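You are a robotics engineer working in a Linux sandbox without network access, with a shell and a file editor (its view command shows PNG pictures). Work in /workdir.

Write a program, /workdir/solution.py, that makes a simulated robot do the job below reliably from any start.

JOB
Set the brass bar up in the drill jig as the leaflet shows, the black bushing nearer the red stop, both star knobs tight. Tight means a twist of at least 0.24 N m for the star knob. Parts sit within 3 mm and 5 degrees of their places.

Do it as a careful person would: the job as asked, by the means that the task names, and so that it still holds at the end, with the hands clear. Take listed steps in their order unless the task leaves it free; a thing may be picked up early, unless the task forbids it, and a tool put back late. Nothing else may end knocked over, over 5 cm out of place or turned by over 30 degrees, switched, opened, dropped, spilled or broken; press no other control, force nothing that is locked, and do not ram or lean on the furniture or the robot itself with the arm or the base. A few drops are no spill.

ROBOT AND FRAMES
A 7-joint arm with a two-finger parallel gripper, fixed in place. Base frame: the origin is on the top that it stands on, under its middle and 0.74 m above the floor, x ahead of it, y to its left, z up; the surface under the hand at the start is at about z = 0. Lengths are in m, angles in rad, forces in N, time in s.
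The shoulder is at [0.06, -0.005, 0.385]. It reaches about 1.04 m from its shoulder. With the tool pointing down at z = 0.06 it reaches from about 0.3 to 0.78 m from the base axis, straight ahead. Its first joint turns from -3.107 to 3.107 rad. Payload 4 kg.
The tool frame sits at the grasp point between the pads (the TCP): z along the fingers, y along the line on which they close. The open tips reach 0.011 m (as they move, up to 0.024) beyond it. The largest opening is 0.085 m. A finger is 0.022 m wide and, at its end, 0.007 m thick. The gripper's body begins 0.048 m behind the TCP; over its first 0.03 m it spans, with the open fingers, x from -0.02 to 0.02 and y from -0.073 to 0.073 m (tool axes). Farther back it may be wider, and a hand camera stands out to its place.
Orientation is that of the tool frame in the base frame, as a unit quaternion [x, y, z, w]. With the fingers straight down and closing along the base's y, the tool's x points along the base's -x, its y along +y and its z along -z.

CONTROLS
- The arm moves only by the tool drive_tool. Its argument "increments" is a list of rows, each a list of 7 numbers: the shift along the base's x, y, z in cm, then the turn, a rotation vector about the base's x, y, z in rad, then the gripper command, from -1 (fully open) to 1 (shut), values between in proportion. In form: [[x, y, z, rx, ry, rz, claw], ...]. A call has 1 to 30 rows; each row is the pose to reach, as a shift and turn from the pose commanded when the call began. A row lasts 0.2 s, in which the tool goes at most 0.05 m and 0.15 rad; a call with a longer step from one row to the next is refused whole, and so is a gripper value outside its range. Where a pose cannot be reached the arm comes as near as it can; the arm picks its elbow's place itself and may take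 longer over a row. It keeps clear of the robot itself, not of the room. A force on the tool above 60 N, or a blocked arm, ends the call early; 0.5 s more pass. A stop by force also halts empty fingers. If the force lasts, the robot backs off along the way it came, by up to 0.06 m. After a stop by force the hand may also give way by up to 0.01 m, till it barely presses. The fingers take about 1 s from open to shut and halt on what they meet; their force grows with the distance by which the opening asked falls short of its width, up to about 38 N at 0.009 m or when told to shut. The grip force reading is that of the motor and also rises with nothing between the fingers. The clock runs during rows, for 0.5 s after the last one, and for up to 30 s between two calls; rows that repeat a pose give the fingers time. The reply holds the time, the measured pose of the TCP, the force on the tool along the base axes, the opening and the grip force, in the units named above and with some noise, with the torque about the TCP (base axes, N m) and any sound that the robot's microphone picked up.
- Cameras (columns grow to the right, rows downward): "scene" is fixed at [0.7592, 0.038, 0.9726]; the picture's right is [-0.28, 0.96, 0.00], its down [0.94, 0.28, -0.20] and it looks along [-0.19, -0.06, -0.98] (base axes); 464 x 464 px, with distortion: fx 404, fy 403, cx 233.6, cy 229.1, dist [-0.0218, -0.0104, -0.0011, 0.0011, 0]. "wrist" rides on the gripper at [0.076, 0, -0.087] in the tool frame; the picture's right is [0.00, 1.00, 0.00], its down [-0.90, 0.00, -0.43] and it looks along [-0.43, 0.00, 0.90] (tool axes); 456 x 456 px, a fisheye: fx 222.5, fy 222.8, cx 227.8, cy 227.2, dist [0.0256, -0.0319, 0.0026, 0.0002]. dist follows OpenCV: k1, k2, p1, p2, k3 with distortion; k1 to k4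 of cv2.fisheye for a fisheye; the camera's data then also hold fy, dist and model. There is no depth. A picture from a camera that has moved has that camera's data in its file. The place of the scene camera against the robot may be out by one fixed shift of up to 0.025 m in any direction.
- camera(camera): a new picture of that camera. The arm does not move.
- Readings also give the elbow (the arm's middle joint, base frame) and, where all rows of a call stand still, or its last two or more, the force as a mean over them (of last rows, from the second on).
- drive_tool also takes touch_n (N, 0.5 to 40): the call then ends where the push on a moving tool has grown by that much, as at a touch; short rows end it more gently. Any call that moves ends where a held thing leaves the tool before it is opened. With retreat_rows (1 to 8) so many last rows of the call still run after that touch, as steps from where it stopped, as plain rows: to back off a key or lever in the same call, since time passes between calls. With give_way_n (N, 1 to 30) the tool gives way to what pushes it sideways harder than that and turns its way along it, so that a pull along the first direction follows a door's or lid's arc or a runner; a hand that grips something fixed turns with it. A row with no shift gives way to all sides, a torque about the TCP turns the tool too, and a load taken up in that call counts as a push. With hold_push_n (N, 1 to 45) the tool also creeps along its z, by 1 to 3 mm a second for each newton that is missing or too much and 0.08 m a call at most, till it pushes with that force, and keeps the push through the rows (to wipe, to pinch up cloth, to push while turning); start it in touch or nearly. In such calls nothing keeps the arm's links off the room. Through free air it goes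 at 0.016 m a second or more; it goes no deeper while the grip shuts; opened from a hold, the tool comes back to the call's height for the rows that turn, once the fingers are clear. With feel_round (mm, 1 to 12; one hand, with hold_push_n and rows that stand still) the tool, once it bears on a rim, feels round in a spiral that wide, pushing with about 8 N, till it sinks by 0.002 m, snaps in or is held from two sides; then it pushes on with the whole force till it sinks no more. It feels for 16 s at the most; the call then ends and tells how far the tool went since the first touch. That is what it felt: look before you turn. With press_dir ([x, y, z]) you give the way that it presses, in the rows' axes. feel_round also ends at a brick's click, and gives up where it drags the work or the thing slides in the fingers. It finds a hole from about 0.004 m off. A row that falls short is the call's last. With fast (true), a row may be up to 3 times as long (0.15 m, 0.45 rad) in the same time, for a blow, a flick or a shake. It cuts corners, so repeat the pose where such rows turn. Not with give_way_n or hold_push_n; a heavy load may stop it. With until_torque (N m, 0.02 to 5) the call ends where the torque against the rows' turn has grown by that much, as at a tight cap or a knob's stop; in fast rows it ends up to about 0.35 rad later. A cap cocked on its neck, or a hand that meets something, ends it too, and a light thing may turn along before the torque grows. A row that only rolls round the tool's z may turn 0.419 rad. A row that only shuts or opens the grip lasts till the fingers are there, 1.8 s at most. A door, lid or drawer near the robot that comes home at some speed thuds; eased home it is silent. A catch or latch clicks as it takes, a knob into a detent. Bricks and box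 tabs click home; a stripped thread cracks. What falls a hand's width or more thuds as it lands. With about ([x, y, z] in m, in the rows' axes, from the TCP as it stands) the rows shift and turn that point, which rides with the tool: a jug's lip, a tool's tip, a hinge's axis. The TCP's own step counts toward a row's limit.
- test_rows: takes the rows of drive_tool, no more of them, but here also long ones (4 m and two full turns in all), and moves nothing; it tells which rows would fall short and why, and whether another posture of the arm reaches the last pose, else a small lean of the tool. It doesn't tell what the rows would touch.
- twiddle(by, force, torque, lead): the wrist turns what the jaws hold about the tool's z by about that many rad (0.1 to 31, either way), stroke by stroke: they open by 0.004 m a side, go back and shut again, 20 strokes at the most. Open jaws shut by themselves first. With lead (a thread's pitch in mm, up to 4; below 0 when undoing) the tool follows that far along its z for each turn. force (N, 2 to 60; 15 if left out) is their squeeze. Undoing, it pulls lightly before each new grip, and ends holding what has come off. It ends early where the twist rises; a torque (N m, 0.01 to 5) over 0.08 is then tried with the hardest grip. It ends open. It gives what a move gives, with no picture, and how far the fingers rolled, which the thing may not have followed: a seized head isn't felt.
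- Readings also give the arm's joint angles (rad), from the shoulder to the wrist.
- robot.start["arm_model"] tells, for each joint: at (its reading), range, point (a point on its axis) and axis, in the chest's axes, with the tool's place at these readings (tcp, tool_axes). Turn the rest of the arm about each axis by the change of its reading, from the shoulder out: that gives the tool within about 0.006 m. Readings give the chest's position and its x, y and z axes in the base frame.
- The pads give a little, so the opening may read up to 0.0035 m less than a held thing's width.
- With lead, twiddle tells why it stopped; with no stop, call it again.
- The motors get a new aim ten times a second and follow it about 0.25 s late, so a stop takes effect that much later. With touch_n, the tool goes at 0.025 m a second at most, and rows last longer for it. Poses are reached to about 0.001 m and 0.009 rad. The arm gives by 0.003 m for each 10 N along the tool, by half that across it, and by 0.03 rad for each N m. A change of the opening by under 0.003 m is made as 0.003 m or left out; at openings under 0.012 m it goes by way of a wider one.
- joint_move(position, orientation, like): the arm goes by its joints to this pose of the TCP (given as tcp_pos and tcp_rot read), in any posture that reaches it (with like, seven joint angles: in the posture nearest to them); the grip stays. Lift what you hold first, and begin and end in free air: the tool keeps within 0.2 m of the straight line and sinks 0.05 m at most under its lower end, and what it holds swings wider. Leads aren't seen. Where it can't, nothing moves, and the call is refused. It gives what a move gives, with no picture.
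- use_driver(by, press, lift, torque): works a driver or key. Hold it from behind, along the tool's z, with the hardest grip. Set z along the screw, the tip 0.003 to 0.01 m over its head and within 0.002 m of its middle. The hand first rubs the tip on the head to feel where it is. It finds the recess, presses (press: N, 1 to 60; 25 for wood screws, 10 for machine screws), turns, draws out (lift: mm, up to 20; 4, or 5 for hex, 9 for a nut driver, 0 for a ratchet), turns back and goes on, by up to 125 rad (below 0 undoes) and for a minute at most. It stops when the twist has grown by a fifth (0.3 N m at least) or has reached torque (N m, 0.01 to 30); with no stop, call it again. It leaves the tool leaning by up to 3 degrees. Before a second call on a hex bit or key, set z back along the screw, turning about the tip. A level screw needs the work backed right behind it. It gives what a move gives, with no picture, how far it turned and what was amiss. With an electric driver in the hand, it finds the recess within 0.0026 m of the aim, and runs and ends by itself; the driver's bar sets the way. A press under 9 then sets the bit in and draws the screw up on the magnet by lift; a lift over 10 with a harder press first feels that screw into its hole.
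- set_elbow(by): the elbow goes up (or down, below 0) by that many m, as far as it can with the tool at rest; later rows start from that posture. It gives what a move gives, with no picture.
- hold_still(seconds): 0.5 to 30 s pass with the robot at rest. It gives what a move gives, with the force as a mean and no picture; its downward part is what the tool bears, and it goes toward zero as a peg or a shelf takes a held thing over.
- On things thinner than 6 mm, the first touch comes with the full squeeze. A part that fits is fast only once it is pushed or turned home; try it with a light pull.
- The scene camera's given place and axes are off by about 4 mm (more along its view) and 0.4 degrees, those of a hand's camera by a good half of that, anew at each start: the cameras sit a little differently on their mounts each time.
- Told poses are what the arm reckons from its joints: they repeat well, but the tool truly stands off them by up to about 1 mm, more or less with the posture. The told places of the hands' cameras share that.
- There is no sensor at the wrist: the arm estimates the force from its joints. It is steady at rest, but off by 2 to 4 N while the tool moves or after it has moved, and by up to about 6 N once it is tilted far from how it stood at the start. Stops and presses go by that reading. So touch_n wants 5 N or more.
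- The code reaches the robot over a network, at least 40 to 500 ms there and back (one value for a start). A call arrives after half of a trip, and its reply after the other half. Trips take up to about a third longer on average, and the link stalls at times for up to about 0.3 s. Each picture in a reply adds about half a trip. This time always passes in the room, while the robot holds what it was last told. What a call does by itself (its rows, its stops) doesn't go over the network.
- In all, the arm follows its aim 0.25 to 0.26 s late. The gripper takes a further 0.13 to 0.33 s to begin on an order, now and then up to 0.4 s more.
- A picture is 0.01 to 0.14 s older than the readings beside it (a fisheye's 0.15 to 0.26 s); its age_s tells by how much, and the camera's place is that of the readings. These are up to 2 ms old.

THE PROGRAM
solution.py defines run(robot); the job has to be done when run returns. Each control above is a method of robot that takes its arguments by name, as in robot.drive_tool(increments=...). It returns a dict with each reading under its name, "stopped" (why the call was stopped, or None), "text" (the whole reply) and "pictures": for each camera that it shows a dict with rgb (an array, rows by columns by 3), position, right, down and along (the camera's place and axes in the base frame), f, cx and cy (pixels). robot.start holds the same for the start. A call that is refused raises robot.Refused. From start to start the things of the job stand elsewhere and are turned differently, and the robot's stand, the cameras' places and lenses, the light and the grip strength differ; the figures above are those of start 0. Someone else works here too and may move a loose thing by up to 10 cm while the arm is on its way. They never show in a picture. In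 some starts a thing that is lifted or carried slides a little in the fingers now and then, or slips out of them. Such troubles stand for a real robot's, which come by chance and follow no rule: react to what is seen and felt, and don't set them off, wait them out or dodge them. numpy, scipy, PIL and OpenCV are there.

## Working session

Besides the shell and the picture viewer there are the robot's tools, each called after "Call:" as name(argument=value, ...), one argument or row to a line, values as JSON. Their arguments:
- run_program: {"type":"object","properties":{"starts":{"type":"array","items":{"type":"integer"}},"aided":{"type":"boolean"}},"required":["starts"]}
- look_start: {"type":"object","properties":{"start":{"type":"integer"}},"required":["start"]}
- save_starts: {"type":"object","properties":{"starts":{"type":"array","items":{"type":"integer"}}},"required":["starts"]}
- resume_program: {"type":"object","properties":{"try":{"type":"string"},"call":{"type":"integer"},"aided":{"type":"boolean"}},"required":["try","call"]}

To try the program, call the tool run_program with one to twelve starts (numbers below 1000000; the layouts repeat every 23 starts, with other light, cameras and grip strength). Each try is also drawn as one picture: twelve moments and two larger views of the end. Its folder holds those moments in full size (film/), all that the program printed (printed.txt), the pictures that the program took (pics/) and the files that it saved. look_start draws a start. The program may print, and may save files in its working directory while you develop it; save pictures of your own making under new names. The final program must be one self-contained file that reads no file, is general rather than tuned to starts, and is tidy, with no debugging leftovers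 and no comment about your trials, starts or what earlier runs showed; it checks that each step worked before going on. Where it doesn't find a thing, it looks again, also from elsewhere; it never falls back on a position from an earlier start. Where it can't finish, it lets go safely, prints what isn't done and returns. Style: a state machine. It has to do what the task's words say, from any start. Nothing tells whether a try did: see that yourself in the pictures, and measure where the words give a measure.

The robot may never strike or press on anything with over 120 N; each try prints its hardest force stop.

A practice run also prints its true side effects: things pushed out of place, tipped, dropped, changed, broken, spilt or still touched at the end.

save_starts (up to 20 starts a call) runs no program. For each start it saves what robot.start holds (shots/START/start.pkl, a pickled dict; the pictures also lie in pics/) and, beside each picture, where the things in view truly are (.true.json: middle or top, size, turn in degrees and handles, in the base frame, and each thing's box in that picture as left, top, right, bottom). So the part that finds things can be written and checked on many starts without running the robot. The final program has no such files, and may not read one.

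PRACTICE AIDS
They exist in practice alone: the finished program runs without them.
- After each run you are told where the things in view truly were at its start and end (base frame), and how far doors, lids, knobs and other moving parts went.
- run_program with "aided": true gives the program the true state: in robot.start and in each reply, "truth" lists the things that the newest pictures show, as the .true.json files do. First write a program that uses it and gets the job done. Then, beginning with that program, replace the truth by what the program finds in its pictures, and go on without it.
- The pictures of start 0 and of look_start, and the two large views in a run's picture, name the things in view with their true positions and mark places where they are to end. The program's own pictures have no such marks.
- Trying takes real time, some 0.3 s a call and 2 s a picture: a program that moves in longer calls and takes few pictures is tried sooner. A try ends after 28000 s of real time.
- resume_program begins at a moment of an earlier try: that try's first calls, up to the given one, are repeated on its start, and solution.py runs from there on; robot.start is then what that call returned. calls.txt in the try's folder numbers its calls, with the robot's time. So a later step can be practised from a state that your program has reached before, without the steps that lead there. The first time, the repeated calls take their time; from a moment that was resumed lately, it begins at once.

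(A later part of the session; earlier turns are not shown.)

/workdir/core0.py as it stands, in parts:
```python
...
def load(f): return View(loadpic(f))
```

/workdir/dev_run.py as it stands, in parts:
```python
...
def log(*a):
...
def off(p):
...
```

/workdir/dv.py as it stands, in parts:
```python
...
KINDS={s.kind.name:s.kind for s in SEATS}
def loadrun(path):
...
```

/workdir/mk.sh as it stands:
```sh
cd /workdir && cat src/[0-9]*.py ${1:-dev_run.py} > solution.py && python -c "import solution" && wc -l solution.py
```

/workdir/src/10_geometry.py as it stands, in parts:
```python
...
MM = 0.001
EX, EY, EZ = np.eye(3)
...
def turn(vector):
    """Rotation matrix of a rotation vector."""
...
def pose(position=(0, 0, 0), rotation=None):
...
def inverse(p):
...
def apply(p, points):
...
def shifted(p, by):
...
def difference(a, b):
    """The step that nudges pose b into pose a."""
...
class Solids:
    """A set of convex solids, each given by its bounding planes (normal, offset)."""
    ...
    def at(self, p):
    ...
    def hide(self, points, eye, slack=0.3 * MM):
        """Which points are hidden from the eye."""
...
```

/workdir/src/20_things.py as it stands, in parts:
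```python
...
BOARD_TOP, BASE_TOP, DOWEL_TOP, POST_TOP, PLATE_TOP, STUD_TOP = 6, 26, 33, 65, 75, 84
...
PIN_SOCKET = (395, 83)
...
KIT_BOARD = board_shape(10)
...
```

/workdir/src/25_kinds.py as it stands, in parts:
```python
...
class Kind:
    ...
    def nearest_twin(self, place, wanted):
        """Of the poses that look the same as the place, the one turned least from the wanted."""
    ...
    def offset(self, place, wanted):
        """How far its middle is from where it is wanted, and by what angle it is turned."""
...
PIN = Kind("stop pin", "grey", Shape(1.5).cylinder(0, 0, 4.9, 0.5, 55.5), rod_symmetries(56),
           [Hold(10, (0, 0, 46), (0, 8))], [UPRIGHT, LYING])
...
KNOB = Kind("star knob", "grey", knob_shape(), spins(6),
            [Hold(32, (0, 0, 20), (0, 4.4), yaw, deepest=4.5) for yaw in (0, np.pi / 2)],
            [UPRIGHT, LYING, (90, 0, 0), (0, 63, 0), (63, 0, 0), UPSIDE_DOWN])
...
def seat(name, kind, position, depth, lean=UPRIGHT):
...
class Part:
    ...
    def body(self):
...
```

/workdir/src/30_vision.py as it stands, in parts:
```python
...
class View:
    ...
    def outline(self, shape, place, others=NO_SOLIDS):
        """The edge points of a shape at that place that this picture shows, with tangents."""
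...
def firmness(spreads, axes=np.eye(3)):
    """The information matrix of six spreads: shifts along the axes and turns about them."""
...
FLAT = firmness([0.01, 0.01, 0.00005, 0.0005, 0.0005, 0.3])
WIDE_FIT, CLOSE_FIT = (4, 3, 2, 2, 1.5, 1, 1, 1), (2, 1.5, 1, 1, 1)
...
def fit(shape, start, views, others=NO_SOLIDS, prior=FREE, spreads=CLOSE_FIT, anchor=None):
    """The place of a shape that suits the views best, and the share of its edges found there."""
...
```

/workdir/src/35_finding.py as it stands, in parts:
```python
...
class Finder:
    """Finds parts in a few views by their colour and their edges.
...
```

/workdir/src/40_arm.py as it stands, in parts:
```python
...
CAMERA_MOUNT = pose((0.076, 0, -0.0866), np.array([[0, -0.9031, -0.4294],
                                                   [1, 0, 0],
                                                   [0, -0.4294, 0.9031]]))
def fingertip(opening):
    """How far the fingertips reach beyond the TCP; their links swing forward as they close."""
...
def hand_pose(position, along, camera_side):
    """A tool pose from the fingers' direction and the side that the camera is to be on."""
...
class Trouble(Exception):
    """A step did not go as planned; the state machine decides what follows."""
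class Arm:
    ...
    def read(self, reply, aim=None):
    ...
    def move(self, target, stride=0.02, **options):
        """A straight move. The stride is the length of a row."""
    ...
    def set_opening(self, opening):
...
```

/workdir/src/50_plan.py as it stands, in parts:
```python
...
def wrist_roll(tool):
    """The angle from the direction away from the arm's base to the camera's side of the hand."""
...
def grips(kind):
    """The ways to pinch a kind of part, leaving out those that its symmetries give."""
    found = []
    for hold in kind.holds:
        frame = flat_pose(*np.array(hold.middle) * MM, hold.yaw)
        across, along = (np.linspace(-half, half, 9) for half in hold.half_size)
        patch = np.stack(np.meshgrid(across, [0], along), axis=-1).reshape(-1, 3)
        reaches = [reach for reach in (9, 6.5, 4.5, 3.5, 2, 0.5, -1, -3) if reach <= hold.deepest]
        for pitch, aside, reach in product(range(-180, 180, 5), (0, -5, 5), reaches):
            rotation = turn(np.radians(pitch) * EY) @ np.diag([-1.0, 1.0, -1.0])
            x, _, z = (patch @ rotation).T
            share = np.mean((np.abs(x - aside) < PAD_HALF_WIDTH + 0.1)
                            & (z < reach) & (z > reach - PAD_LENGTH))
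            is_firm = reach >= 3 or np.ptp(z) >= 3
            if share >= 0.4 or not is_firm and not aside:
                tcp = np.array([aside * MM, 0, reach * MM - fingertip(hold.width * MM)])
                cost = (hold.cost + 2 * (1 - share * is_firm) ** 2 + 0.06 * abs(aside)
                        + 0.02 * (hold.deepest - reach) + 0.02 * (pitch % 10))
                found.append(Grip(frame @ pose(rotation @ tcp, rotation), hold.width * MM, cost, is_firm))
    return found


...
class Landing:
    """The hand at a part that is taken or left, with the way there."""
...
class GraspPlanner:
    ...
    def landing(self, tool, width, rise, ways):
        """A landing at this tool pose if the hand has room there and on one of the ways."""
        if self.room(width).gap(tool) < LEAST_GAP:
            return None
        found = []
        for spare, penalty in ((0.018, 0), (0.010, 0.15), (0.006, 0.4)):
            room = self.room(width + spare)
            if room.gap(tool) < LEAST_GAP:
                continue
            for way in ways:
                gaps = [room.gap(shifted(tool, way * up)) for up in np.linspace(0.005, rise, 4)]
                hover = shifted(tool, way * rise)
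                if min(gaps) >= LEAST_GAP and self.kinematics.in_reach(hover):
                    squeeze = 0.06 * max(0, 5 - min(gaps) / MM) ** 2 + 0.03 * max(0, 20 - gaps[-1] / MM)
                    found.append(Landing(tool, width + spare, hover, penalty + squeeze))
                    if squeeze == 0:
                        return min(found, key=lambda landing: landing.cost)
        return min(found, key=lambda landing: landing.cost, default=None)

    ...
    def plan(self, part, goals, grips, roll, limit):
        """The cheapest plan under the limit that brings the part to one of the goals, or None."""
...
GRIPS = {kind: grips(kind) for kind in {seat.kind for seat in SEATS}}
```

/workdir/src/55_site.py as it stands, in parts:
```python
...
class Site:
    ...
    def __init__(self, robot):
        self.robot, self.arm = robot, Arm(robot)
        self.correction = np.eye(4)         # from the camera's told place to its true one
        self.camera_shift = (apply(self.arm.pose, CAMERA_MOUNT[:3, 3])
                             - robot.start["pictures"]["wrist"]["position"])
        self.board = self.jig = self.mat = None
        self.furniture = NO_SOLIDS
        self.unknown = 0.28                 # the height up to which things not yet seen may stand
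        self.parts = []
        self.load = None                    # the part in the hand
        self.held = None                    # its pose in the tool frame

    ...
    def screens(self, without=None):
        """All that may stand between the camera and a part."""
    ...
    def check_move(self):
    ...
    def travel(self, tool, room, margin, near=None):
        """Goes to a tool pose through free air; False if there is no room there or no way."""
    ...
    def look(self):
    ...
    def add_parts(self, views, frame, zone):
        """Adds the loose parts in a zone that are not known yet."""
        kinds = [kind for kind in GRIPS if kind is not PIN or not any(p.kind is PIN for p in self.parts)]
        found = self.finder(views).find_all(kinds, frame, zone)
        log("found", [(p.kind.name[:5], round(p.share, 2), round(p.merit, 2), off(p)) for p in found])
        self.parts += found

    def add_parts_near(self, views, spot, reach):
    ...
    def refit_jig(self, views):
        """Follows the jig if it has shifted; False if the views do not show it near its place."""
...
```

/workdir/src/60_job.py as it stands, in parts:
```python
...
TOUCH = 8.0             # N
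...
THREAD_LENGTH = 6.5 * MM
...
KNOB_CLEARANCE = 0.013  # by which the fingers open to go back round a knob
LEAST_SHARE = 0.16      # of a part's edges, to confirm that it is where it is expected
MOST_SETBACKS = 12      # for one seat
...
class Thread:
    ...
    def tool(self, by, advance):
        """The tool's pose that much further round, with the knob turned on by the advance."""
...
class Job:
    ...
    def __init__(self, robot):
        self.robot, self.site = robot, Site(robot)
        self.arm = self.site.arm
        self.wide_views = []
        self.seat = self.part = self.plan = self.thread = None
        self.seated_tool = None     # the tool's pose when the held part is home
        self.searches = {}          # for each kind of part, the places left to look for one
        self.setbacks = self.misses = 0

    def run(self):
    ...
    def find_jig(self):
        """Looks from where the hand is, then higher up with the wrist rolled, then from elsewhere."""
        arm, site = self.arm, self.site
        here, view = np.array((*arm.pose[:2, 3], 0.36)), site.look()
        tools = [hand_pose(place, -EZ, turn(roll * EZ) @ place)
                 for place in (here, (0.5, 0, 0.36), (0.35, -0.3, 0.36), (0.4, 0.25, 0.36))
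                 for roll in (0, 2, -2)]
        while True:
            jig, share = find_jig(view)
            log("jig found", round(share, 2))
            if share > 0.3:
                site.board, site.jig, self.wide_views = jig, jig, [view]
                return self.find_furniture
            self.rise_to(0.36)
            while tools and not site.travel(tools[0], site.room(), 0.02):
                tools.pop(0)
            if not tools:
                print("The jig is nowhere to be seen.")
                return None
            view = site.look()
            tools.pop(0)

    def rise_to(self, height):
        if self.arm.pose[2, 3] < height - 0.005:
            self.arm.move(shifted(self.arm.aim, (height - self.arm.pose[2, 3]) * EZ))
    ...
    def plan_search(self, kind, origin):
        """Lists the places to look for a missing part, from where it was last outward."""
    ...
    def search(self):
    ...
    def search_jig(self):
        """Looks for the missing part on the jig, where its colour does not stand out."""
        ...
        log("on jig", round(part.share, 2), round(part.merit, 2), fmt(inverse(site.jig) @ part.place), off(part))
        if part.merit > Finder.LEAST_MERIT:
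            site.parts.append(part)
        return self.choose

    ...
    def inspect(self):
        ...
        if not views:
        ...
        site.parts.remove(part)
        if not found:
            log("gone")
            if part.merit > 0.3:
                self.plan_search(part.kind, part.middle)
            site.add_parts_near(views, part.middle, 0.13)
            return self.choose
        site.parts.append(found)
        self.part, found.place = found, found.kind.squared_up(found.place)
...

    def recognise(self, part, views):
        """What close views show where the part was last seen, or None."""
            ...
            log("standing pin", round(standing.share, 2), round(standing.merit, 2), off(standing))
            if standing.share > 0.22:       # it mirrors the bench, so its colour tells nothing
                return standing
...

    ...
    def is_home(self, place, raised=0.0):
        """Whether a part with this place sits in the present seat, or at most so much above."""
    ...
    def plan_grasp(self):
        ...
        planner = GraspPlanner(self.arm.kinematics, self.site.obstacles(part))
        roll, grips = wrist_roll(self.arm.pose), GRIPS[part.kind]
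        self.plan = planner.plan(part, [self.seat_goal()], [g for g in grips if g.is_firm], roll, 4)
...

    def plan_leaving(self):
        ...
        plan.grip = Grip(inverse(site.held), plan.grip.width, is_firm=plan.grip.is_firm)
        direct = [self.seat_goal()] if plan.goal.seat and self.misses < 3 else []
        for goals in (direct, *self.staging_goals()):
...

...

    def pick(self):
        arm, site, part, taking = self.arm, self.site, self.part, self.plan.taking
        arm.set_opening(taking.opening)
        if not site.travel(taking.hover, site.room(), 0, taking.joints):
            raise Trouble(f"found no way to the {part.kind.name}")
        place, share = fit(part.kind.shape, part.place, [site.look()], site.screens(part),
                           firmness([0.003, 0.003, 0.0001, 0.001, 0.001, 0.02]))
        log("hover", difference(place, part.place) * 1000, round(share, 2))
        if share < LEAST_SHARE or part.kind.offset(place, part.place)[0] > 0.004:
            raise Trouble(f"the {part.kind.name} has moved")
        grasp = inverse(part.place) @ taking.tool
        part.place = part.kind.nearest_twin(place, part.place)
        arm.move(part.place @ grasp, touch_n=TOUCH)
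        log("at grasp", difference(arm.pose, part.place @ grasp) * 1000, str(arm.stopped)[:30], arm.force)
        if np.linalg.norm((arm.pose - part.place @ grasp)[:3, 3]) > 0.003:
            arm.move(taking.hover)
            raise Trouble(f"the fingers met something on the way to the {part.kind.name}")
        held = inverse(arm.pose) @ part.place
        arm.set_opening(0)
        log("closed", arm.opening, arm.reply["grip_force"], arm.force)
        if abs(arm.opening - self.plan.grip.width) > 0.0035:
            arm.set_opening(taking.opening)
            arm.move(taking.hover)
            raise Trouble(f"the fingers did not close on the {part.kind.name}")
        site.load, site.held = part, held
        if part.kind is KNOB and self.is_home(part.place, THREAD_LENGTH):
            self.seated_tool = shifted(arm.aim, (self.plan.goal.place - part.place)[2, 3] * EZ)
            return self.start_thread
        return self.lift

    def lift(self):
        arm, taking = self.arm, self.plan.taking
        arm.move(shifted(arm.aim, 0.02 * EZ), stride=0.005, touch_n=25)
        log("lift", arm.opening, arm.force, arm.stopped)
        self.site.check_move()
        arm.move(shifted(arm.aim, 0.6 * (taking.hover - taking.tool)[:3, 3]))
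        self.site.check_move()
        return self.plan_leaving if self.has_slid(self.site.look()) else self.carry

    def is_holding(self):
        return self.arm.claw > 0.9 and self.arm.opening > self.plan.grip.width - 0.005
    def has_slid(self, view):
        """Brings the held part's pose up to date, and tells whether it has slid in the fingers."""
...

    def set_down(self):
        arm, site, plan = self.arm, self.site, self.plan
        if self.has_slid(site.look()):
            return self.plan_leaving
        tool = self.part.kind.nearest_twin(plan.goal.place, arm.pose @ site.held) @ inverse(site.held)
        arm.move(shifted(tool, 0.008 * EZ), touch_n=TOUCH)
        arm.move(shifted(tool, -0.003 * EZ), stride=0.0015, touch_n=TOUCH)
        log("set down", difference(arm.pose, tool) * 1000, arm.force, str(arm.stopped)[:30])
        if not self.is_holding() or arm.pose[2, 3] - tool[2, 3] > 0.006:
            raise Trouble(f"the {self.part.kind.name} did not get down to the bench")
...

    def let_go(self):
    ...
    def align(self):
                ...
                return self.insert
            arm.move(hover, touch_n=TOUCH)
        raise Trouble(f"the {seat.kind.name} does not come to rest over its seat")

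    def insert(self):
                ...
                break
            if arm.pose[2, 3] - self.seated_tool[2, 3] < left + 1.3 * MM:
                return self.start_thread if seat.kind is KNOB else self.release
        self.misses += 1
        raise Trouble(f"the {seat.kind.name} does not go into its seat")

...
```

```bash
cd /workdir; export OMP_NUM_THREADS=1 OPENBLAS_NUM_THREADS=1; cat > h3.py <<'E'
from dv import *
for run in sys.argv[1:]:
    d=loadrun(run); res={True:[],False:[]}
    for v in d['views']:
        if v.board is None or v.state in('find_jig','find_furniture','calibrate_camera'): continue
        place=v.board@pose(np.array((*PIN_SOCKET,BOARD_TOP))*MM); m=apply(place,PIN.middle)
        if np.linalg.norm(m-v.eye)>0.26: continue
        scr=KIT_BOARD.body.at(v.board)+v.furniture_ if 0 else KIT_BOARD.body.at(v.board)+Solids(v.furniture)
        n=len(v.outline(PIN.shape,place,scr)[0])
        if n<40: continue
        there=any(k=='stop pin' and s is None and np.linalg.norm(apply(p,PIN.middle)-m)<0.01 for k,p,s in v.parts) and v.load!='stop pin'
        if 'start2' in run: there=True
        p,sh=fit(PIN.shape,place,[v],scr,FLAT,WIDE_FIT)
        res[there].append((round(sh,2),round(np.linalg.norm((p-place)[:3,3])*1000,1)))
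    print(run[-10:],'there',res[True][:9],'\n      gone',res[False][:12])
E
python h3.py runs/015* runs/016* 2>&1 | sed 's/np.float64//g; s/[(),]//g'
```

```text
015_start0 there [0.29 3.4 0.35 1.4 0.26 1.3 0.28 1.2] 
      gone [0.18 2.5 0.05 5.6 0.08 2.5 0.05 8.0 0.09 1.3 0.04 1.0 0.06 2.0]
15_start10 there [0.1 0.8 0.32 0.4 0.34 1.2 0.32 1.3 0.41 0.2 0.26 1.4] 
      gone [0.11 1.6 0.04 2.9 0.09 3.4 0.09 3.0 0.07 1.7]
015_start3 there [0.21 1.5 0.35 1.5 0.19 0.4 0.25 1.0] 
      gone [0.15 2.7 0.08 5.2 0.04 0.6 0.02 2.8]
015_start6 there [0.31 1.3 0.37 0.9 0.41 0.2 0.28 1.3] 
      gone [0.17 3.1 0.1 2.2 0.11 2.1 0.11 2.1 0.12 2.5 0.09 1.7 0.03 2.9 0.1 7.9 0.1 7.9 0.04 3.1]
016_start0 there [0.32 0.5 0.35 0.6 0.43 0.3 0.26 1.1] 
      gone [0.14 2.6 0.04 3.4 0.06 0.3 0.06 0.5]
016_start1 there [0.23 0.4 0.34 1.1 0.21 0.5 0.26 1.0] 
      gone [0.11 0.9 0.04 0.4 0.08 3.8 0.04 2.2 0.04 1.1]
016_start2 there [0.23 1.4 0.22 0.2 0.3 1.7 0.15 0.5 0.22 0.2 0.27 0.5 0.13 0.2 0.25 0.5 0.13 0.0] 
      gone []
016_start4 there [0.31 0.3 0.26 1.5 0.23 1.0] 
      gone [0.15 2.8 0.05 0.6 0.05 2.6 0.04 3.0 0.01 2.0 0.06 1.0 0.05 1.9 0.04 1.5 0.03 0.9 0.04 2.4]
016_start5 there [0.2 0.1 0.31 2.2 0.21 0.7 0.24 1.3] 
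      gone [0.17 2.5 0.06 2.1 0.03 3.1 0.05 5.3 0.02 4.2 0.01 3.0 0.01 4.4 0.04 1.1 0.01 1.8 0.01 4.1 0.02 3.2 0.03 5.7]
016_start6 there [0.32 1.4 0.38 1.2 0.42 0.3 0.28 1.4] 
      gone [0.13 2.8 0.12 3.5 0.12 2.0 0.1 2.7 0.08 1.9 0.03 2.8 0.07 6.2 0.07 6.9 0.03 2.6]
```

```bash
cd /workdir; for s in 0 4; do grep -h -E "stroke|window" runs/016_start$s/log.txt | sed 's/.*: stroke//; s/np.float64//g' | cut -c1-100 | awk '/window/{print; c=0; next} {a[NR]=$0; print}' | awk '/window/{for(i=(n>7?n-6:1);i<=n;i++)print b[i]; n=0; print; next}{b[++n]=$0} END{for(i=(n>7?n-6:1);i<=n;i++)print b[i]}'; done; ls runs/016_start0; cat runs/016_start0/*.txt | grep -i -E "knob" | tail -5 | cut -c1-200
```

```text
299|574 start_thread: window 2.7 2.7 6.5
 2.62 28.9 lag 0 0.35 tz -0.22 False yaw 8 [9.0] T[-0.1 -0.1 -0.6]/0
 2.62 31.5 lag 1 0.4 tz -0.12 False yaw 39 [39.0] T[-0.5  0.2 -1.1]/0
 2.62 34.1 lag 0 0.35 tz -0.09 False yaw 9 [9.0] T[-0.3 -0.2 -0.3]/0
 2.62 36.7 lag 0 0.36 tz 0.0 False yaw 39 [39.0] T[-0.7 -0.1 -0.4]/0
 1.57 38.3 lag 20 0.39 tz -0.33 True yaw 28 [26.0] T[-0.2 -1.  -0.4]/0
 0.1 38.4 lag 0 0.4 tz -0.37 True yaw 22 [20.0] T[-0.2 -0.9 -0.4]/0
 0.01 38.4 lag 3 0.37 tz -0.35 True yaw 19 [19.0] T[-0.2 -0.8 -0.4]/0
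426|848 start_thread: window 2.7 2.7 6.8
 2.62 28.9 lag 0 0.37 tz -0.23 False yaw 10 [10.0] T[-1.   0.5 -0.3]/0
 2.62 31.5 lag 0 0.44 tz 0.07 False yaw 40 [40.0] T[-0.8  0.1 -0.8]/0
 2.62 34.1 lag 0 0.34 tz -0.23 False yaw 10 [10.0] T[-1.1  0.3 -0.4]/0
 2.62 36.7 lag 7 0.3 tz -0.15 False yaw 47 [40.0] T[-1.   0.5 -0.4]/0
 1.6 38.3 lag 1 0.23 tz -0.22 True yaw 16 [24.0] T[ 0.3 -0.6 -0.4]/0
 0.01 38.3 lag 8 0.31 tz -0.56 True yaw 23 [23.0] T[-1.3 -0.9 -0.4]/0
 0.01 38.4 lag 1 0.32 tz -0.38 True yaw 24 [22.0] T[-1.1 -0.9 -0.4]/0
322|624 start_thread: window 2.7 2.7 6.4
 2.62 28.9 lag 2 0.41 tz 0.08 False yaw 40 [39.0] T[-0.3 -0.8 -1. ]/0
 2.62 31.5 lag 1 0.32 tz 0.03 False yaw 9 [9.0] T[-0.3 -0.8 -1.6]/0
 2.62 34.1 lag 1 0.39 tz 0.02 False yaw 40 [39.0] T[-0.6 -0.9 -0.7]/0
 2.62 36.7 lag 3 0.25 tz 0.04 False yaw 7 [9.0] T[-0.8 -0.9 -0.7]/0
 1.23 38.0 lag 2 0.31 tz -0.22 True yaw 58 [1.0] T[ 0.5 -1.4 -0.7]/0
 0.15 38.1 lag 2 0.29 tz 0.01 True yaw 52 [52.0] T[ 0.2 -1.5 -0.7]/0
 0.01 38.1 lag 0 0.31 tz -0.26 True yaw 51 [51.0] T[ 0.1 -1.4 -0.7]/0
547|1062 start_thread: window 1.0 0.9 6.4
 1.57 32.3 lag 4 0.27 tz 0.19 False yaw 23 [24.0] T[ 0.5  0.2 -1.7]/0
 1.57 33.9 lag 4 0.22 tz -0.13 False yaw 57 [54.0] T[ 0.8  0.  -0.7]/0
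 1.57 35.5 lag 3 0.28 tz 0.04 False yaw 24 [24.0] T[ 0.8 -1.3 -0.7]/0
 1.57 37.0 lag 3 0.18 tz 0.01 False yaw 51 [54.0] T[ 1.4 -1.3 -0.7]/0
 1.44 38.5 lag 19 0.25 tz -0.13 True yaw 48 [52.0] T[ 1.6 -0.5 -0.7]/0
 0.49 39.0 lag 24 0.24 tz -0.04 True yaw 44 [42.0] T[ 1.3 -1.4 -0.7]/0
 0.01 39.0 lag 1 0.33 tz -0.2 True yaw 42 [41.0] T[ 1.1 -1.3 -0.8]/0
calls.txt
data.pkl
film
film.png
log.txt
pics
printed.txt
solution.py
280|543 inspect: inspect star knob [293.4  54.    6. ] [  0.1  -0.  -44.2] 0.36 0.33 T[ 0.4  0.  -0.9]/0
400|804 choose: == second star knob
407|815 inspect: inspect star knob [227.9  71.6   6. ] [  0.   -0.1 -13.3] 0.35 0.33 T[-0.4  0.2 -0.8]/0
534|1094 finish: final first star knob 0.5
534|1094 finish: final second star knob 0.5
```

```bash
cd /workdir; export OMP_NUM_THREADS=1 OPENBLAS_NUM_THREADS=1; grep -l refus runs/*/log.txt; cat > h4.py <<'E'
from dv import *
np.set_printoptions(precision=1,suppress=True)
def est(kind,expected,tool,opening,view):
    axes=tool[:3,:3]
    steady = firmness([0.0003, 0.001, 0.0002, 0.004, 0.003, 0.004], axes)
    place, share = fit(kind.shape, expected, [view], prior=steady)
    pads = tool @ pose((0, 0, fingertip(opening) - 0.006))
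    starts = [pads @ pose(rotation=turn(pitch * EY)) @ inverse(pads) @ expected for pitch in np.linspace(-0.2, 0.2, 9)]
    drops=np.outer(np.arange(0,0.014,0.001),-EZ)
    starts = search(kind.shape, starts, drops, [view])[:3]
    level=hand_pose(tool[:3,3],-EZ,axes[:,0])[:3,:3]
    sliding=firmness([0.0001,0.001,0.003,0.004,0.01,0.004],level)
    slid, s2 = max((fit(kind.shape, start, [view], prior=sliding) for start, _ in starts), key=lambda r: r[1])
    return place,share,slid,s2
rng=np.random.default_rng(0); R=[]
for run in sys.argv[1:]:
    d=loadrun(run)
    for v in d['views']:
        if not v.load: continue
        k=KINDS[v.load]; e=v.tool@v.held
        real='016_start5' in run and 76<v.call<130
        for s in (0,3,6):
            if real and s: continue
            pads=v.tool@pose((0,0,fingertip(v.opening)-0.006))
            e2=shifted(pads@pose(rotation=turn(rng.choice([-1,1])*s*0.012*EY))@inverse(pads)@e,s*MM*EZ)
            p,s1,q,s2=est(k,e2,v.tool,v.opening,v)
            R.append((run[-9:],v.call,v.state,k.name,s if not real else -1,s1,s2,(apply(e2,k.middle)-apply(q,k.middle))[2]*1000,np.degrees(k.offset(q,e2)[1]),k.offset(p,e)[0]*1000,k.offset(q,e)[0]*1000,np.degrees(k.offset(q,e)[1])))
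pickle.dump(R,open('h4.pkl','wb'))
E
time python h4.py runs/015* runs/016*; cat > h5.py <<'E'
import pickle,numpy as np
R=pickle.load(open('h4.pkl','rb'))
for r in R:
    if r[4]==-1 or r[4]==0 and r[7]>2 and r[6]>0.95*r[5]: print(*r[:5],*np.round(r[5:],2))
for name in sorted({r[3] for r in R}):
    print(name,end=': ')
    for s in (0,3,6):
        A=np.array([r[5:] for r in R if r[3]==name and r[4]==s])
        det=(A[:,2]>2)&(A[:,1]>0.95*A[:,0])
        print(f's={s} n={len(A)} det={det.mean():.2f} err={np.median(A[det,5]) if det.any() else 0:.1f}/{np.median(A[det,6]) if det.any() else 0:.1f}deg',end=' | ')
    print()
E
python h5.py
```

```text
runs/014_start7/log.txt
15_start0 129 lift stop pin 0 0.24 0.29 6.47 5.89 0.45 6.77 5.89
5_start10 254 lift gold drill bushing 0 0.24 0.31 3.65 0.13 0.5 3.66 0.13
5_start10 258 align gold drill bushing 0 0.18 0.32 6.21 2.54 0.38 6.23 2.54
5_start10 261 align gold drill bushing 0 0.26 0.31 3.29 8.43 0.31 3.64 8.43
5_start10 287 lift star knob 0 0.25 0.35 2.18 8.61 0.34 2.53 8.61
15_start3 127 lift stop pin 0 0.25 0.29 9.39 5.9 0.13 9.56 5.9
15_start6 133 lift stop pin 0 0.29 0.3 10.88 8.56 0.2 11.26 8.56
16_start0 131 lift stop pin 0 0.29 0.31 8.04 5.95 0.6 8.29 5.95
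16_start1 136 lift stop pin 0 0.21 0.32 11.04 8.56 0.31 11.41 8.56
16_start4 162 lift stop pin 0 0.27 0.29 12.08 5.93 0.24 12.21 5.93
16_start4 166 align stop pin 0 0.16 0.22 11.59 5.88 0.22 11.74 5.88
16_start4 169 align stop pin 0 0.16 0.2 11.9 5.82 0.13 12.04 5.82
16_start4 516 set_down star knob 0 0.23 0.27 9.17 6.31 0.09 9.2 6.31
16_start5 80 align vee block -1 0.3 0.29 -0.33 0.13 0.31 0.4 0.13
16_start5 83 align vee block -1 0.34 0.37 0.71 0.31 0.25 0.74 0.31
16_start5 95 align vee block -1 0.11 0.25 2.4 0.43 0.69 2.41 0.43
16_start5 98 align vee block -1 0.18 0.31 2.15 2.81 0.45 2.29 2.81
16_start5 110 align vee block -1 0.17 0.26 1.54 0.33 0.33 1.57 0.33
16_start5 113 align vee block -1 0.23 0.29 1.24 0.34 0.38 1.25 0.34
16_start5 126 set_down vee block -1 0.22 0.23 0.3 0.08 0.25 0.41 0.08
16_start6 139 lift stop pin 0 0.3 0.31 13.46 5.81 0.21 13.59 5.81
16_start6 143 align stop pin 0 0.26 0.4 2.19 0.18 0.42 2.25 0.18
black drill bushing: s=0 n=24 det=0.00 err=0.0/0.0deg | s=3 n=24 det=1.00 err=0.6/1.9deg | s=6 n=24 det=1.00 err=0.7/1.5deg | 
brass bar: s=0 n=24 det=0.00 err=0.0/0.0deg | s=3 n=24 det=0.62 err=0.6/1.8deg | s=6 n=24 det=1.00 err=1.3/1.4deg | 
bushing plate: s=0 n=24 det=0.00 err=0.0/0.0deg | s=3 n=24 det=1.00 err=0.4/0.1deg | s=6 n=24 det=1.00 err=0.7/0.7deg | 
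gold drill bushing: s=0 n=21 det=0.14 err=3.7/2.5deg | s=3 n=21 det=0.90 err=0.6/2.2deg | s=6 n=21 det=1.00 err=1.0/1.7deg | 
star knob: s=0 n=53 det=0.04 err=5.9/7.5deg | s=3 n=53 det=0.96 err=0.5/0.9deg | s=6 n=53 det=1.00 err=0.8/1.4deg | 
stop pin: s=0 n=27 det=0.37 err=11.3/5.9deg | s=3 n=27 det=0.85 err=2.1/1.9deg | s=6 n=27 det=1.00 err=1.7/1.5deg | 
vee block: s=0 n=63 det=0.00 err=0.0/0.0deg | s=3 n=63 det=0.94 err=0.5/0.7deg | s=6 n=63 det=1.00 err=0.8/1.1deg | 
real	1m5.167s
user	1m2.300s
sys	0m2.817s
```

```bash
cd /workdir; export OMP_NUM_THREADS=1 OPENBLAS_NUM_THREADS=1; grep refus runs/014_start7/log.txt | cut -c1-300; cat > ed1.py <<'E'
import re
def sub(f,a,b,n=1):
    s=open(f).read(); assert s.count(a)>=1,(f,a); assert n!=1 or s.count(a)==1,(f,a,s.count(a)); open(f,'w').write(s.replace(a,b))
def between(f,a,b,new):
    s=open(f).read(); i=s.index(a); j=s.index(b,i); open(f,'w').write(s[:i]+new+s[j:])
E
cat > ed2.py <<'E'
from ed1 import *
J='src/60_job.py'
sub(J,"LEAST_SHARE = 0.16 ","LEAST_SHARE = 0.15 ")
sub(J,"if standing.share > 0.22:       #","if standing.share > LEAST_SHARE:    #")
sub(J,"""        self.seated_tool = None     # the tool's pose when the held part is home
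""","""        self.seated_tool = None     # the tool's pose when the held part is home
        self.grasped = None         # the held part's pose in the tool frame when it was taken
        self.unseen_at = None       # where a part was last not made out from above it
""")
between(J,"    def pick(self):","    def set_down(self):",'''    def pick(self):
        arm, site, part, taking = self.arm, self.site, self.part, self.plan.taking
        arm.set_opening(taking.opening)
        if not site.travel(taking.hover, site.room(), 0, taking.joints):
            raise Trouble(f"found no way to the {part.kind.name}")
        grasp = inverse(part.place) @ taking.tool
        self.confirm_place(part)
        arm.move(part.place @ grasp, touch_n=TOUCH)
        log("at grasp", difference(arm.pose, part.place @ grasp) * 1000, str(arm.stopped)[:30], arm.force)
        if np.linalg.norm((arm.pose - part.place @ grasp)[:3, 3]) > 0.003:
            arm.move(taking.hover)
            raise Trouble(f"the fingers met something on the way to the {part.kind.name}")
        self.grasped = inverse(arm.pose) @ part.place
        arm.set_opening(0)
        log("closed", arm.opening, arm.reply["grip_force"], arm.force)
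        if abs(arm.opening - self.plan.grip.width) > 0.0035:
            if arm.opening < 0.003:
                site.parts.remove(part)
                site.mirages.append(part)
            arm.set_opening(taking.opening)
            arm.move(taking.hover)
            raise Trouble(f"the fingers did not close on the {part.kind.name}")
        site.load, site.held = part, self.grasped
        if part.kind is KNOB and self.is_home(part.place, THREAD_LENGTH):
            self.seated_tool = shifted(arm.aim, (self.plan.goal.place - part.place)[2, 3] * EZ)
            return self.start_thread
        return self.lift

    def confirm_place(self, part):
        """A last look from above. Where that shows too little, a second inspection has to do."""
        place, share = fit(part.kind.shape, part.place, [self.site.look()], self.site.screens(part),
                           firmness([0.003, 0.003, 0.0001, 0.001, 0.001, 0.02]))
        log("hover", difference(place, part.place) * 1000, round(share, 2))
        if share > LEAST_SHARE and part.kind.offset(place, part.place)[0] < 0.004:
            part.place = part.kind.nearest_twin(place, part.place)
        elif self.unseen_at is None or np.linalg.norm(self.unseen_at - part.middle) > 0.003:
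            self.unseen_at = part.middle
            raise Trouble(f"the {part.kind.name} is not seen where it was")

    def lift(self):
        arm, taking = self.arm, self.plan.taking
        arm.move(shifted(arm.aim, 0.02 * EZ), stride=0.005, touch_n=25)
        log("lift", arm.opening, arm.force, arm.stopped)
        self.site.check_move()
        arm.move(shifted(arm.aim, 0.6 * (taking.hover - taking.tool)[:3, 3]))
        self.site.check_move()
        return self.carry

    def is_holding(self):
        return self.arm.claw > 0.9 and self.arm.opening > self.plan.grip.width - 0.005

    def look_at_load(self):
        """A new view, by which the held part's pose is brought up to date."""
        site, kind, view = self.site, self.part.kind, self.site.look()
        if not self.is_holding():
            raise Trouble(f"the {kind.name} has slipped out")
        tool = self.arm.pose
        place, share = fit(kind.shape, tool @ self.grasped, [view],
                           prior=firmness([0.0003, 0.001, 0.0002, 0.004, 0.003, 0.004], tool[:3, :3]))
        site.held = inverse(tool) @ kind.nearest_twin(place, tool @ self.grasped)
        log("held", difference(site.held, self.grasped) * 1000, round(share, 2), self.arm.opening, off(Part(kind, place)))
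        return view

    def carry(self):
        site, leaving = self.site, self.plan.leaving
        room = site.room()
        if not any(site.travel(shifted(leaving.hover, rise * EZ), room, 0, leaving.joints)
                   for rise in (0.022, 0.01, 0)):
            self.misses += 1
            raise Trouble(f"found no way to carry the {self.part.kind.name}")
        return self.align if self.plan.goal.seat else self.set_down

''')
sub(J,"""        if self.has_slid(site.look()):
            return self.plan_leaving
        tool = self""","""        self.look_at_load()
        tool = self""")
sub(J,"""        arm.move(shifted(tool, 0.008 * EZ), touch_n=TOUCH)
        arm.move(shifted(tool, -0.003 * EZ), stride=0.0015, touch_n=TOUCH)
""","""        arm.move(shifted(tool, 0.015 * EZ), touch_n=TOUCH)
        if not arm.stopped:
            arm.move(shifted(tool, -0.003 * EZ), stride=0.0015, touch_n=TOUCH)
""")
sub(J,"arm.pose[2, 3] - tool[2, 3] > 0.006:","arm.pose[2, 3] - tool[2, 3] > 0.025:")
sub(J,"""            view = site.look()
            if self.has_slid(view):
                self.setbacks += 1
                return self.plan_leaving
            if not site.refit_jig([view]):""","""            if not site.refit_jig([self.look_at_load()]):""")
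sub(J,"""            arm.move(hover, touch_n=TOUCH)
        raise Trouble(f"the {seat.kind.name} does not come""","""            arm.move(hover, touch_n=TOUCH)
        self.misses += 1
        raise Trouble(f"the {seat.kind.name} does not come""")
sub(J,"""            if arm.pose[2, 3] - self.seated_tool[2, 3] < left + 1.3 * MM:
                return self.start_thread if seat.kind is KNOB else self.release
""","""            short = arm.pose[2, 3] - self.seated_tool[2, 3] - left
            if short < 1.3 * MM:
                return self.start_thread if seat.kind is KNOB else self.release
            if spiral and short < min(seat.depth - left - 2.5 * MM, 8 * MM):
                # It has entered its seat, but has slid in the fingers or sticks.
                self.let_go()
                self.setbacks += 1
                return self.inspect
""")
sub(J,"self.misses < 3","self.misses < 2")
sub(J,"roll, grips = wrist_roll(self.arm.pose), GRIPS[part.kind]","roll = 2.5 * np.sin(2 * self.setbacks) if self.setbacks else wrist_roll(self.arm.pose)\n        grips = GRIPS[part.kind]")
sub(J,"""        if part.merit > Finder.LEAST_MERIT:
            site.parts.append(part)
        return self.choose""","""        if part.merit > Finder.LEAST_MERIT and not site.is_mirage(part):
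            site.parts.append(part)
        return self.choose""")
S='src/55_site.py'
sub(S,"""        self.parts = []
""","""        self.parts = []
        self.mirages = []                   # what looked like a part, where the fingers found none
""")
sub(S,"        self.parts += found\n","""        self.parts += [part for part in found if not self.is_mirage(part)]

    def is_mirage(self, part):
        return part.merit < 0.35 and any(
            other.kind is part.kind and np.linalg.norm(other.middle - part.middle) < 0.015
            for other in self.mirages)
""")
P='src/50_plan.py'
sub(P,"""                    found.append(Landing(tool, width + spare, hover, penalty + squeeze))
""","""                    blind = self.solids.hide(tool[None, :3, 3], apply(hover, CAMERA_MOUNT[:3, 3]))[0]
                    found.append(Landing(tool, width + spare, hover, penalty + squeeze + 0.5 * blind))
""")
E
python ed2.py; sh mk.sh
```

```text
13|35 find_jig: TROUBLE the arm refuses a move: it found no way there; nothing moved
2011 solution.py
```

```bash
cd /workdir; export OMP_NUM_THREADS=1 OPENBLAS_NUM_THREADS=1; cat > ed2.py <<'E'
from ed1 import *
J='src/60_job.py'
sub(J,"""                site.parts.remove(part)
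                site.mirages.append(part)
""","""                self.forget(part)
                site.mirages.append(part)
""")
sub(J,"""        site.parts.remove(part)
        if not found:
            log("gone")
            if part.merit > 0.3:
                self.plan_search(part.kind, part.middle)
            site.add_parts_near(views, part.middle, 0.13)
            return self.choose
        site.parts.append(found)
""","""        if not found:
            log("gone")
            self.forget(part)
            site.add_parts_near(views, part.middle, 0.13)
            return self.choose
        site.parts[site.parts.index(part)] = found
""")
sub(J,'''    def recognise(self, part, views):''','''    def forget(self, part):
        """Drops a part from what is known. If it was seen clearly, it is sought from there."""
        self.site.parts.remove(part)
        if part.merit > 0.3:
            self.plan_search(part.kind, part.middle)

    def recognise(self, part, views):''')
P='src/50_plan.py'
sub(P,"self.solids.hide(tool[None, :3, 3], apply","self.solids.hide(pinched, apply")
sub(P,"""        found = []
        for spare, penalty""","""        found, pinched = [], apply(tool, [(0, 0, fingertip(width) - 0.006)])
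        for spare, penalty""")
E
python ed2.py; sh mk.sh
```

```text
2015 solution.py
```

Call:
run_program(
  starts=[2,5,11,14,16,21],
  aided=true,
)

```text
start 2: the program ran to its end; ended at 1489 s after 656 calls; force stops 0; side effects: none; picture: runs/017_start2/film.png
truly, at the start (base frame, m): vee block middle [0.303, -0.194, 0.021], turned 80.0 degrees; vee block middle [0.241, -0.11, 0.021], turned -82.0 degrees; stop pin middle [0.626, 0.258, 0.034], turned 45.0 degrees; brass bar middle [0.26, 0.004, 0.016], turned 112.0 degrees; bushing plate middle [0.554, 0.016, 0.011], turned 121.0 degrees; black drill bushing middle [0.726, 0.253, 0.011], turned -82.0 degrees; gold drill bushing middle [0.746, 0.016, 0.011], turned 36.0 degrees; star knob middle [0.839, 0.114, 0.013], turned -158.0 degrees; star knob middle [0.739, 0.11, 0.014], turned -72.0 degrees; jig kit board middle [0.467, 0.043, 0.011], turned 45.0 degrees; jig base middle [0.405, -0.08, 0.045], turned 45.0 degrees
truly, at the end (base frame, m): vee block middle [0.373, -0.112, 0.041], turned -135.0 degrees; vee block middle [0.437, -0.048, 0.041], turned 45.0 degrees; stop pin middle [0.453, -0.033, 0.04], turned -150.0 degrees; brass bar middle [0.406, -0.079, 0.054], turned -135.0 degrees; bushing plate middle [0.406, -0.08, 0.07], turned 45.0 degrees; black drill bushing middle [0.395, -0.091, 0.076], turned 23.0 degrees; gold drill bushing middle [0.416, -0.07, 0.076], turned 54.0 degrees; star knob middle [0.378, -0.053, 0.088], turned 22.0 degrees; star knob middle [0.432, -0.107, 0.088], turned 80.0 degrees; jig base middle [0.405, -0.08, 0.045], turned 45.0 degrees; jig kit board middle [0.467, 0.043, 0.011], turned 45.0 degrees; drill jig leaflet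 middle [0.28, 0.279, 0.133], turned 44.0 degrees
truly, parts that move: mower starter handle slides from 0 (shut) to 450 (open) mm: -0 at the start, -0 to -0 on the way, -0 at the end
pick: the stop pin is not seen where it was
653|1489 finish: END [] cpu 191

start 5: the program ran to its end; ended at 1238 s after 588 calls; force stops 0; side effects: none; picture: runs/017_start5/film.png
truly, at the start (base frame, m): vee block middle [0.229, -0.213, 0.021], turned -19.0 degrees; vee block middle [0.169, -0.172, 0.019], turned 84.0 degrees; stop pin middle [0.555, 0.258, 0.034], turned 45.0 degrees; brass bar middle [0.191, 0.055, 0.01], turned 39.0 degrees; bushing plate middle [0.454, 0.041, 0.011], turned -67.0 degrees; black drill bushing middle [0.635, 0.227, 0.017], turned -26.0 degrees; gold drill bushing middle [0.67, 0.249, 0.011], turned 90.0 degrees; star knob middle [0.64, 0.14, 0.019], turned -109.0 degrees; star knob middle [0.666, 0.031, 0.013], turned 99.0 degrees; drill jig leaflet middle [0.245, 0.298, 0.133], turned 48.0 degrees; beige work shorts middle [0.726, 0.423, 0.037], its own corners (two of the hem, then the upper outer ends) [[0.684, 0.396, 0.005], [0.771, 0.317, 0.005], [0.858, 0.383, 0.007], [0.771, 0.508, 0.007]], the middle of its top edge [0.794, 0.383, 0.005], 18% lying open; jig kit board middle [0.396, 0.043, 0.011], turned 45.0 degrees; washing tub middle [0.739, 0.414, 0.05], turned -45.0 degrees; mower starter handle middle [0.088, 0.415, 0.029], slid to -0.0 (shut 0.0, open 0.45)
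truly, at the end (base frame, m): vee block middle [0.302, -0.112, 0.041], turned 44.0 degrees; vee block middle [0.366, -0.049, 0.041], turned -136.0 degrees; stop pin middle [0.381, -0.034, 0.04], turned -148.0 degrees; brass bar middle [0.334, -0.08, 0.054], turned 44.0 degrees; bushing plate middle [0.335, -0.08, 0.07], turned -135.0 degrees; black drill bushing middle [0.324, -0.091, 0.076], turned -79.0 degrees; gold drill bushing middle [0.346, -0.07, 0.076], turned -101.0 degrees; star knob middle [0.361, -0.107, 0.088], turned -157.0 degrees; star knob middle [0.307, -0.053, 0.088], turned 24.0 degrees; jig base middle [0.334, -0.08, 0.045], turned 45.0 degrees; jig kit board middle [0.396, 0.042, 0.011], turned 45.0 degrees; drill jig leaflet middle [0.245, 0.298, 0.133], turned 48.0 degrees
truly, parts that move: mower starter handle slides from 0 (shut) to 450 (open) mm: -0 at the start, -0 to -0 on the way, -0 at the end
pick: the vee block is not seen where it was
pick: the stop pin is not seen where it was
586|1238 finish: END [] cpu 134

start 11: the program ran to its end; ended at 562 s after 249 calls; force stops 0; side effects: none; picture: runs/017_start11/film.png
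truly, at the start (base frame, m): vee block middle [0.303, -0.138, 0.021], turned 66.0 degrees; vee block middle [0.222, -0.087, 0.019], turned -80.0 degrees; stop pin middle [0.626, 0.329, 0.034], turned 45.0 degrees; brass bar middle [0.37, 0.243, 0.01], turned 44.0 degrees; bushing plate middle [0.579, 0.067, 0.011], turned 28.0 degrees; black drill bushing middle [0.751, 0.097, 0.011], turned 71.0 degrees; gold drill bushing middle [0.723, 0.338, 0.011], turned -149.0 degrees; star knob middle [0.668, 0.223, 0.019], turned -168.0 degrees; star knob middle [0.701, 0.119, 0.013], turned 150.0 degrees; drill jig leaflet middle [0.257, 0.281, 0.133], turned 44.0 degrees; mower starter handle middle [0.159, 0.486, 0.029], slid to -0.0 (shut 0.0, open 0.45); mower bail middle [-0.047, 0.486, 0.245], turned to -0.0 degrees (shut 0.0, open 36.0); jig kit board middle [0.467, 0.113, 0.011], turned 45.0 degrees
truly, at the end (base frame, m): vee block middle [0.437, 0.023, 0.041], turned 45.0 degrees; vee block middle [0.373, -0.041, 0.041], turned 45.0 degrees; stop pin middle [0.452, 0.038, 0.04], turned -30.0 degrees; brass bar middle [0.37, 0.245, 0.01], turned 44.0 degrees; bushing plate middle [0.579, 0.067, 0.011], turned 28.0 degrees; black drill bushing middle [0.751, 0.097, 0.011], turned 71.0 degrees; gold drill bushing middle [0.723, 0.338, 0.011], turned -149.0 degrees; star knob middle [0.668, 0.223, 0.019], turned -168.0 degrees; star knob middle [0.701, 0.119, 0.013], turned 150.0 degrees; drill jig leaflet middle [0.256, 0.282, 0.133], turned 44.0 degrees; jig kit board middle [0.467, 0.113, 0.011], turned 45.0 degrees; jig base middle [0.405, -0.009, 0.045], turned 45.0 degrees; mower starter handle middle [0.159, 0.486, 0.029], slid to -0.0 (shut 0.0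, open 0.45); beige work shorts middle [0.796, 0.494, 0.037], its own corners (two of the hem, then the upper outer ends) [[0.754, 0.467, 0.005], [0.842, 0.388, 0.005], [0.928, 0.454, 0.007], [0.841, 0.579, 0.007]], the middle of its top edge [0.865, 0.454, 0.005], 18% lying open; washing tub middle [0.809, 0.485, 0.05], turned -45.0 degrees
truly, parts that move: mower starter handle slides from 0 (shut) to 450 (open) mm: -0 at the start, -0 to -0 on the way, -0 at the end; mower bail turns from 0 (shut) to 36 (open) degrees: -0 at the start, -0 to -0 on the way, -0 at the end
pick: the fingers did not close on the brass bar
There is no room to take the brass bar.
There is no room to take the brass bar.
There is no room to take the brass bar.
There is no room to take the brass bar.
Not done: the brass bar is not in place.
Not done: the bushing plate is not in place.
Not done: the black bushing is not in place.
Not done: the gold bushing is not in place.
Not done: the first star knob is not in place.
Not done: the second star knob is not in place.
249|562 give_up: END ['brass bar', 'bushing plate', 'black bushing', 'gold bushing', 'first star knob', 'second star knob'] cpu 172

start 14: the program ran to its end; ended at 1658 s after 708 calls; force stops 0; side effects: none; picture: runs/017_start14/film.png
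truly, at the start (base frame, m): vee block middle [0.096, -0.311, 0.018], turned -11.0 degrees; vee block middle [0.066, -0.152, 0.015], turned 42.0 degrees; stop pin middle [0.675, -0.16, 0.034], turned 0.0 degrees; brass bar middle [0.564, -0.045, 0.01], turned -159.0 degrees; bushing plate middle [0.439, -0.455, 0.005], turned -29.0 degrees; black drill bushing middle [0.547, -0.277, 0.017], turned -122.0 degrees; gold drill bushing middle [0.614, -0.378, 0.011], turned -74.0 degrees; star knob middle [0.643, -0.258, 0.019], turned -103.0 degrees; star knob middle [0.552, -0.379, 0.013], turned -81.0 degrees; jig kit board middle [0.41, -0.2, 0.011], turned 0.0 degrees; jig base middle [0.28, -0.243, 0.045], turned 0.0 degrees; drill jig leaflet middle [0.363, 0.109, 0.133], turned 0.0 degrees
truly, at the end (base frame, m): vee block middle [0.325, -0.243, 0.041], turned 180.0 degrees; vee block middle [0.235, -0.242, 0.041], turned 180.0 degrees; stop pin middle [0.346, -0.243, 0.04], turned -151.0 degrees; brass bar middle [0.279, -0.242, 0.054], turned 180.0 degrees; bushing plate middle [0.279, -0.242, 0.07], turned -180.0 degrees; black drill bushing middle [0.264, -0.243, 0.076], turned -108.0 degrees; gold drill bushing middle [0.295, -0.242, 0.076], turned -35.0 degrees; star knob middle [0.28, -0.281, 0.088], turned 94.0 degrees; star knob middle [0.28, -0.205, 0.088], turned 88.0 degrees; jig base middle [0.28, -0.243, 0.045], turned 0.0 degrees; jig kit board middle [0.41, -0.2, 0.011], turned 0.0 degrees; drill jig leaflet middle [0.363, 0.109, 0.133], turned 0.0 degrees
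truly, parts that move: mower starter handle slides from 0 (shut) to 450 (open) mm: -0 at the start, -0 to -0 on the way, -0 at the end
carry: a move was stopped: the held thing left the tool; the commanded pose is now the measured one
carry: a move was stopped: the held thing left the tool; the commanded pose is now the measured one
carry: a move was stopped: the held thing left the tool; the commanded pose is now the measured one
705|1658 finish: END [] cpu 191

start 16: the program ran to its end; ended at 1468 s after 666 calls; force stops 0; side effects: none; picture: runs/017_start16/film.png
truly, at the start (base frame, m): vee block middle [0.289, -0.143, 0.02], turned 19.0 degrees; vee block middle [0.226, -0.067, 0.021], turned 155.0 degrees; stop pin middle [0.59, 0.364, 0.034], turned 45.0 degrees; brass bar middle [0.37, 0.262, 0.016], turned -64.0 degrees; bushing plate middle [0.545, 0.073, 0.01], turned 29.0 degrees; black drill bushing middle [0.639, 0.144, 0.01], turned 45.0 degrees; gold drill bushing middle [0.669, 0.197, 0.011], turned -130.0 degrees; star knob middle [0.524, 0.222, 0.019], turned 64.0 degrees; star knob middle [0.656, 0.392, 0.013], turned 32.0 degrees; jig kit board middle [0.431, 0.149, 0.011], turned 45.0 degrees; jig base middle [0.37, 0.026, 0.045], turned 45.0 degrees; drill jig leaflet middle [0.235, 0.345, 0.133], turned 51.0 degrees
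truly, at the end (base frame, m): vee block middle [0.401, 0.058, 0.041], turned 44.0 degrees; vee block middle [0.337, -0.005, 0.041], turned -136.0 degrees; stop pin middle [0.416, 0.073, 0.04], turned 28.0 degrees; brass bar middle [0.369, 0.026, 0.054], turned -136.0 degrees; bushing plate middle [0.369, 0.027, 0.07], turned 45.0 degrees; black drill bushing middle [0.358, 0.016, 0.076], turned -48.0 degrees; gold drill bushing middle [0.379, 0.037, 0.076], turned -35.0 degrees; star knob middle [0.396, 0.0, 0.088], turned -98.0 degrees; star knob middle [0.342, 0.054, 0.088], turned -28.0 degrees; jig base middle [0.369, 0.027, 0.045], turned 45.0 degrees; jig kit board middle [0.431, 0.149, 0.011], turned 45.0 degrees; drill jig leaflet middle [0.235, 0.345, 0.133], turned 51.0 degrees
truly, parts that move: mower starter handle slides from 0 (shut) to 450 (open) mm: -0 at the start, -0 to -0 on the way, -0 at the end
release: the stop pin is not seen in its seat
lift: a move was stopped: stopped in row 3: the held thing left the tool; the commanded pose is now the measured one
pick: the gold drill bushing is not seen where it was
carry: a move was stopped: the held thing left the tool; the commanded pose is now the measured one
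lift: a move was stopped: stopped in row 3: the held thing left the tool; the commanded pose is now the measured one
666|1468 finish: END [] cpu 136

start 21: the program ran to its end; ended at 1210 s after 600 calls; force stops 0; side effects: none; picture: runs/017_start21/film.png
truly, at the start (base frame, m): vee block middle [0.359, -0.179, 0.021], turned 95.0 degrees; vee block middle [0.303, -0.132, 0.021], turned -171.0 degrees; stop pin middle [0.661, 0.294, 0.034], turned 45.0 degrees; brass bar middle [0.368, 0.131, 0.015], turned 171.0 degrees; bushing plate middle [0.607, 0.101, 0.011], turned 40.0 degrees; black drill bushing middle [0.853, 0.189, 0.011], turned 107.0 degrees; gold drill bushing middle [0.748, 0.293, 0.01], turned 136.0 degrees; star knob middle [0.698, 0.147, 0.019], turned 166.0 degrees; star knob middle [0.771, 0.172, 0.019], turned -166.0 degrees; jig base middle [0.441, -0.044, 0.045], turned 45.0 degrees; jig kit board middle [0.502, 0.078, 0.011], turned 45.0 degrees
truly, at the end (base frame, m): vee block middle [0.408, -0.076, 0.041], turned -135.0 degrees; vee block middle [0.471, -0.013, 0.041], turned -135.0 degrees; stop pin middle [0.486, 0.002, 0.04], turned -45.0 degrees; brass bar middle [0.44, -0.044, 0.054], turned -135.0 degrees; bushing plate middle [0.438, -0.044, 0.07], turned -135.0 degrees; black drill bushing middle [0.428, -0.055, 0.076], turned -74.0 degrees; gold drill bushing middle [0.449, -0.034, 0.076], turned -140.0 degrees; star knob middle [0.466, -0.071, 0.088], turned -158.0 degrees; star knob middle [0.413, -0.018, 0.088], turned 145.0 degrees; jig base middle [0.439, -0.044, 0.045], turned 45.0 degrees; jig kit board middle [0.501, 0.078, 0.011], turned 45.0 degrees; drill jig leaflet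 middle [0.284, 0.299, 0.133], turned 43.0 degrees
truly, parts that move: mower starter handle slides from 0 (shut) to 450 (open) mm: -0 at the start, -0 to -0 on the way, -0 at the end
pick: the fingers did not close on the bushing plate
600|1210 finish: END [] cpu 117
```

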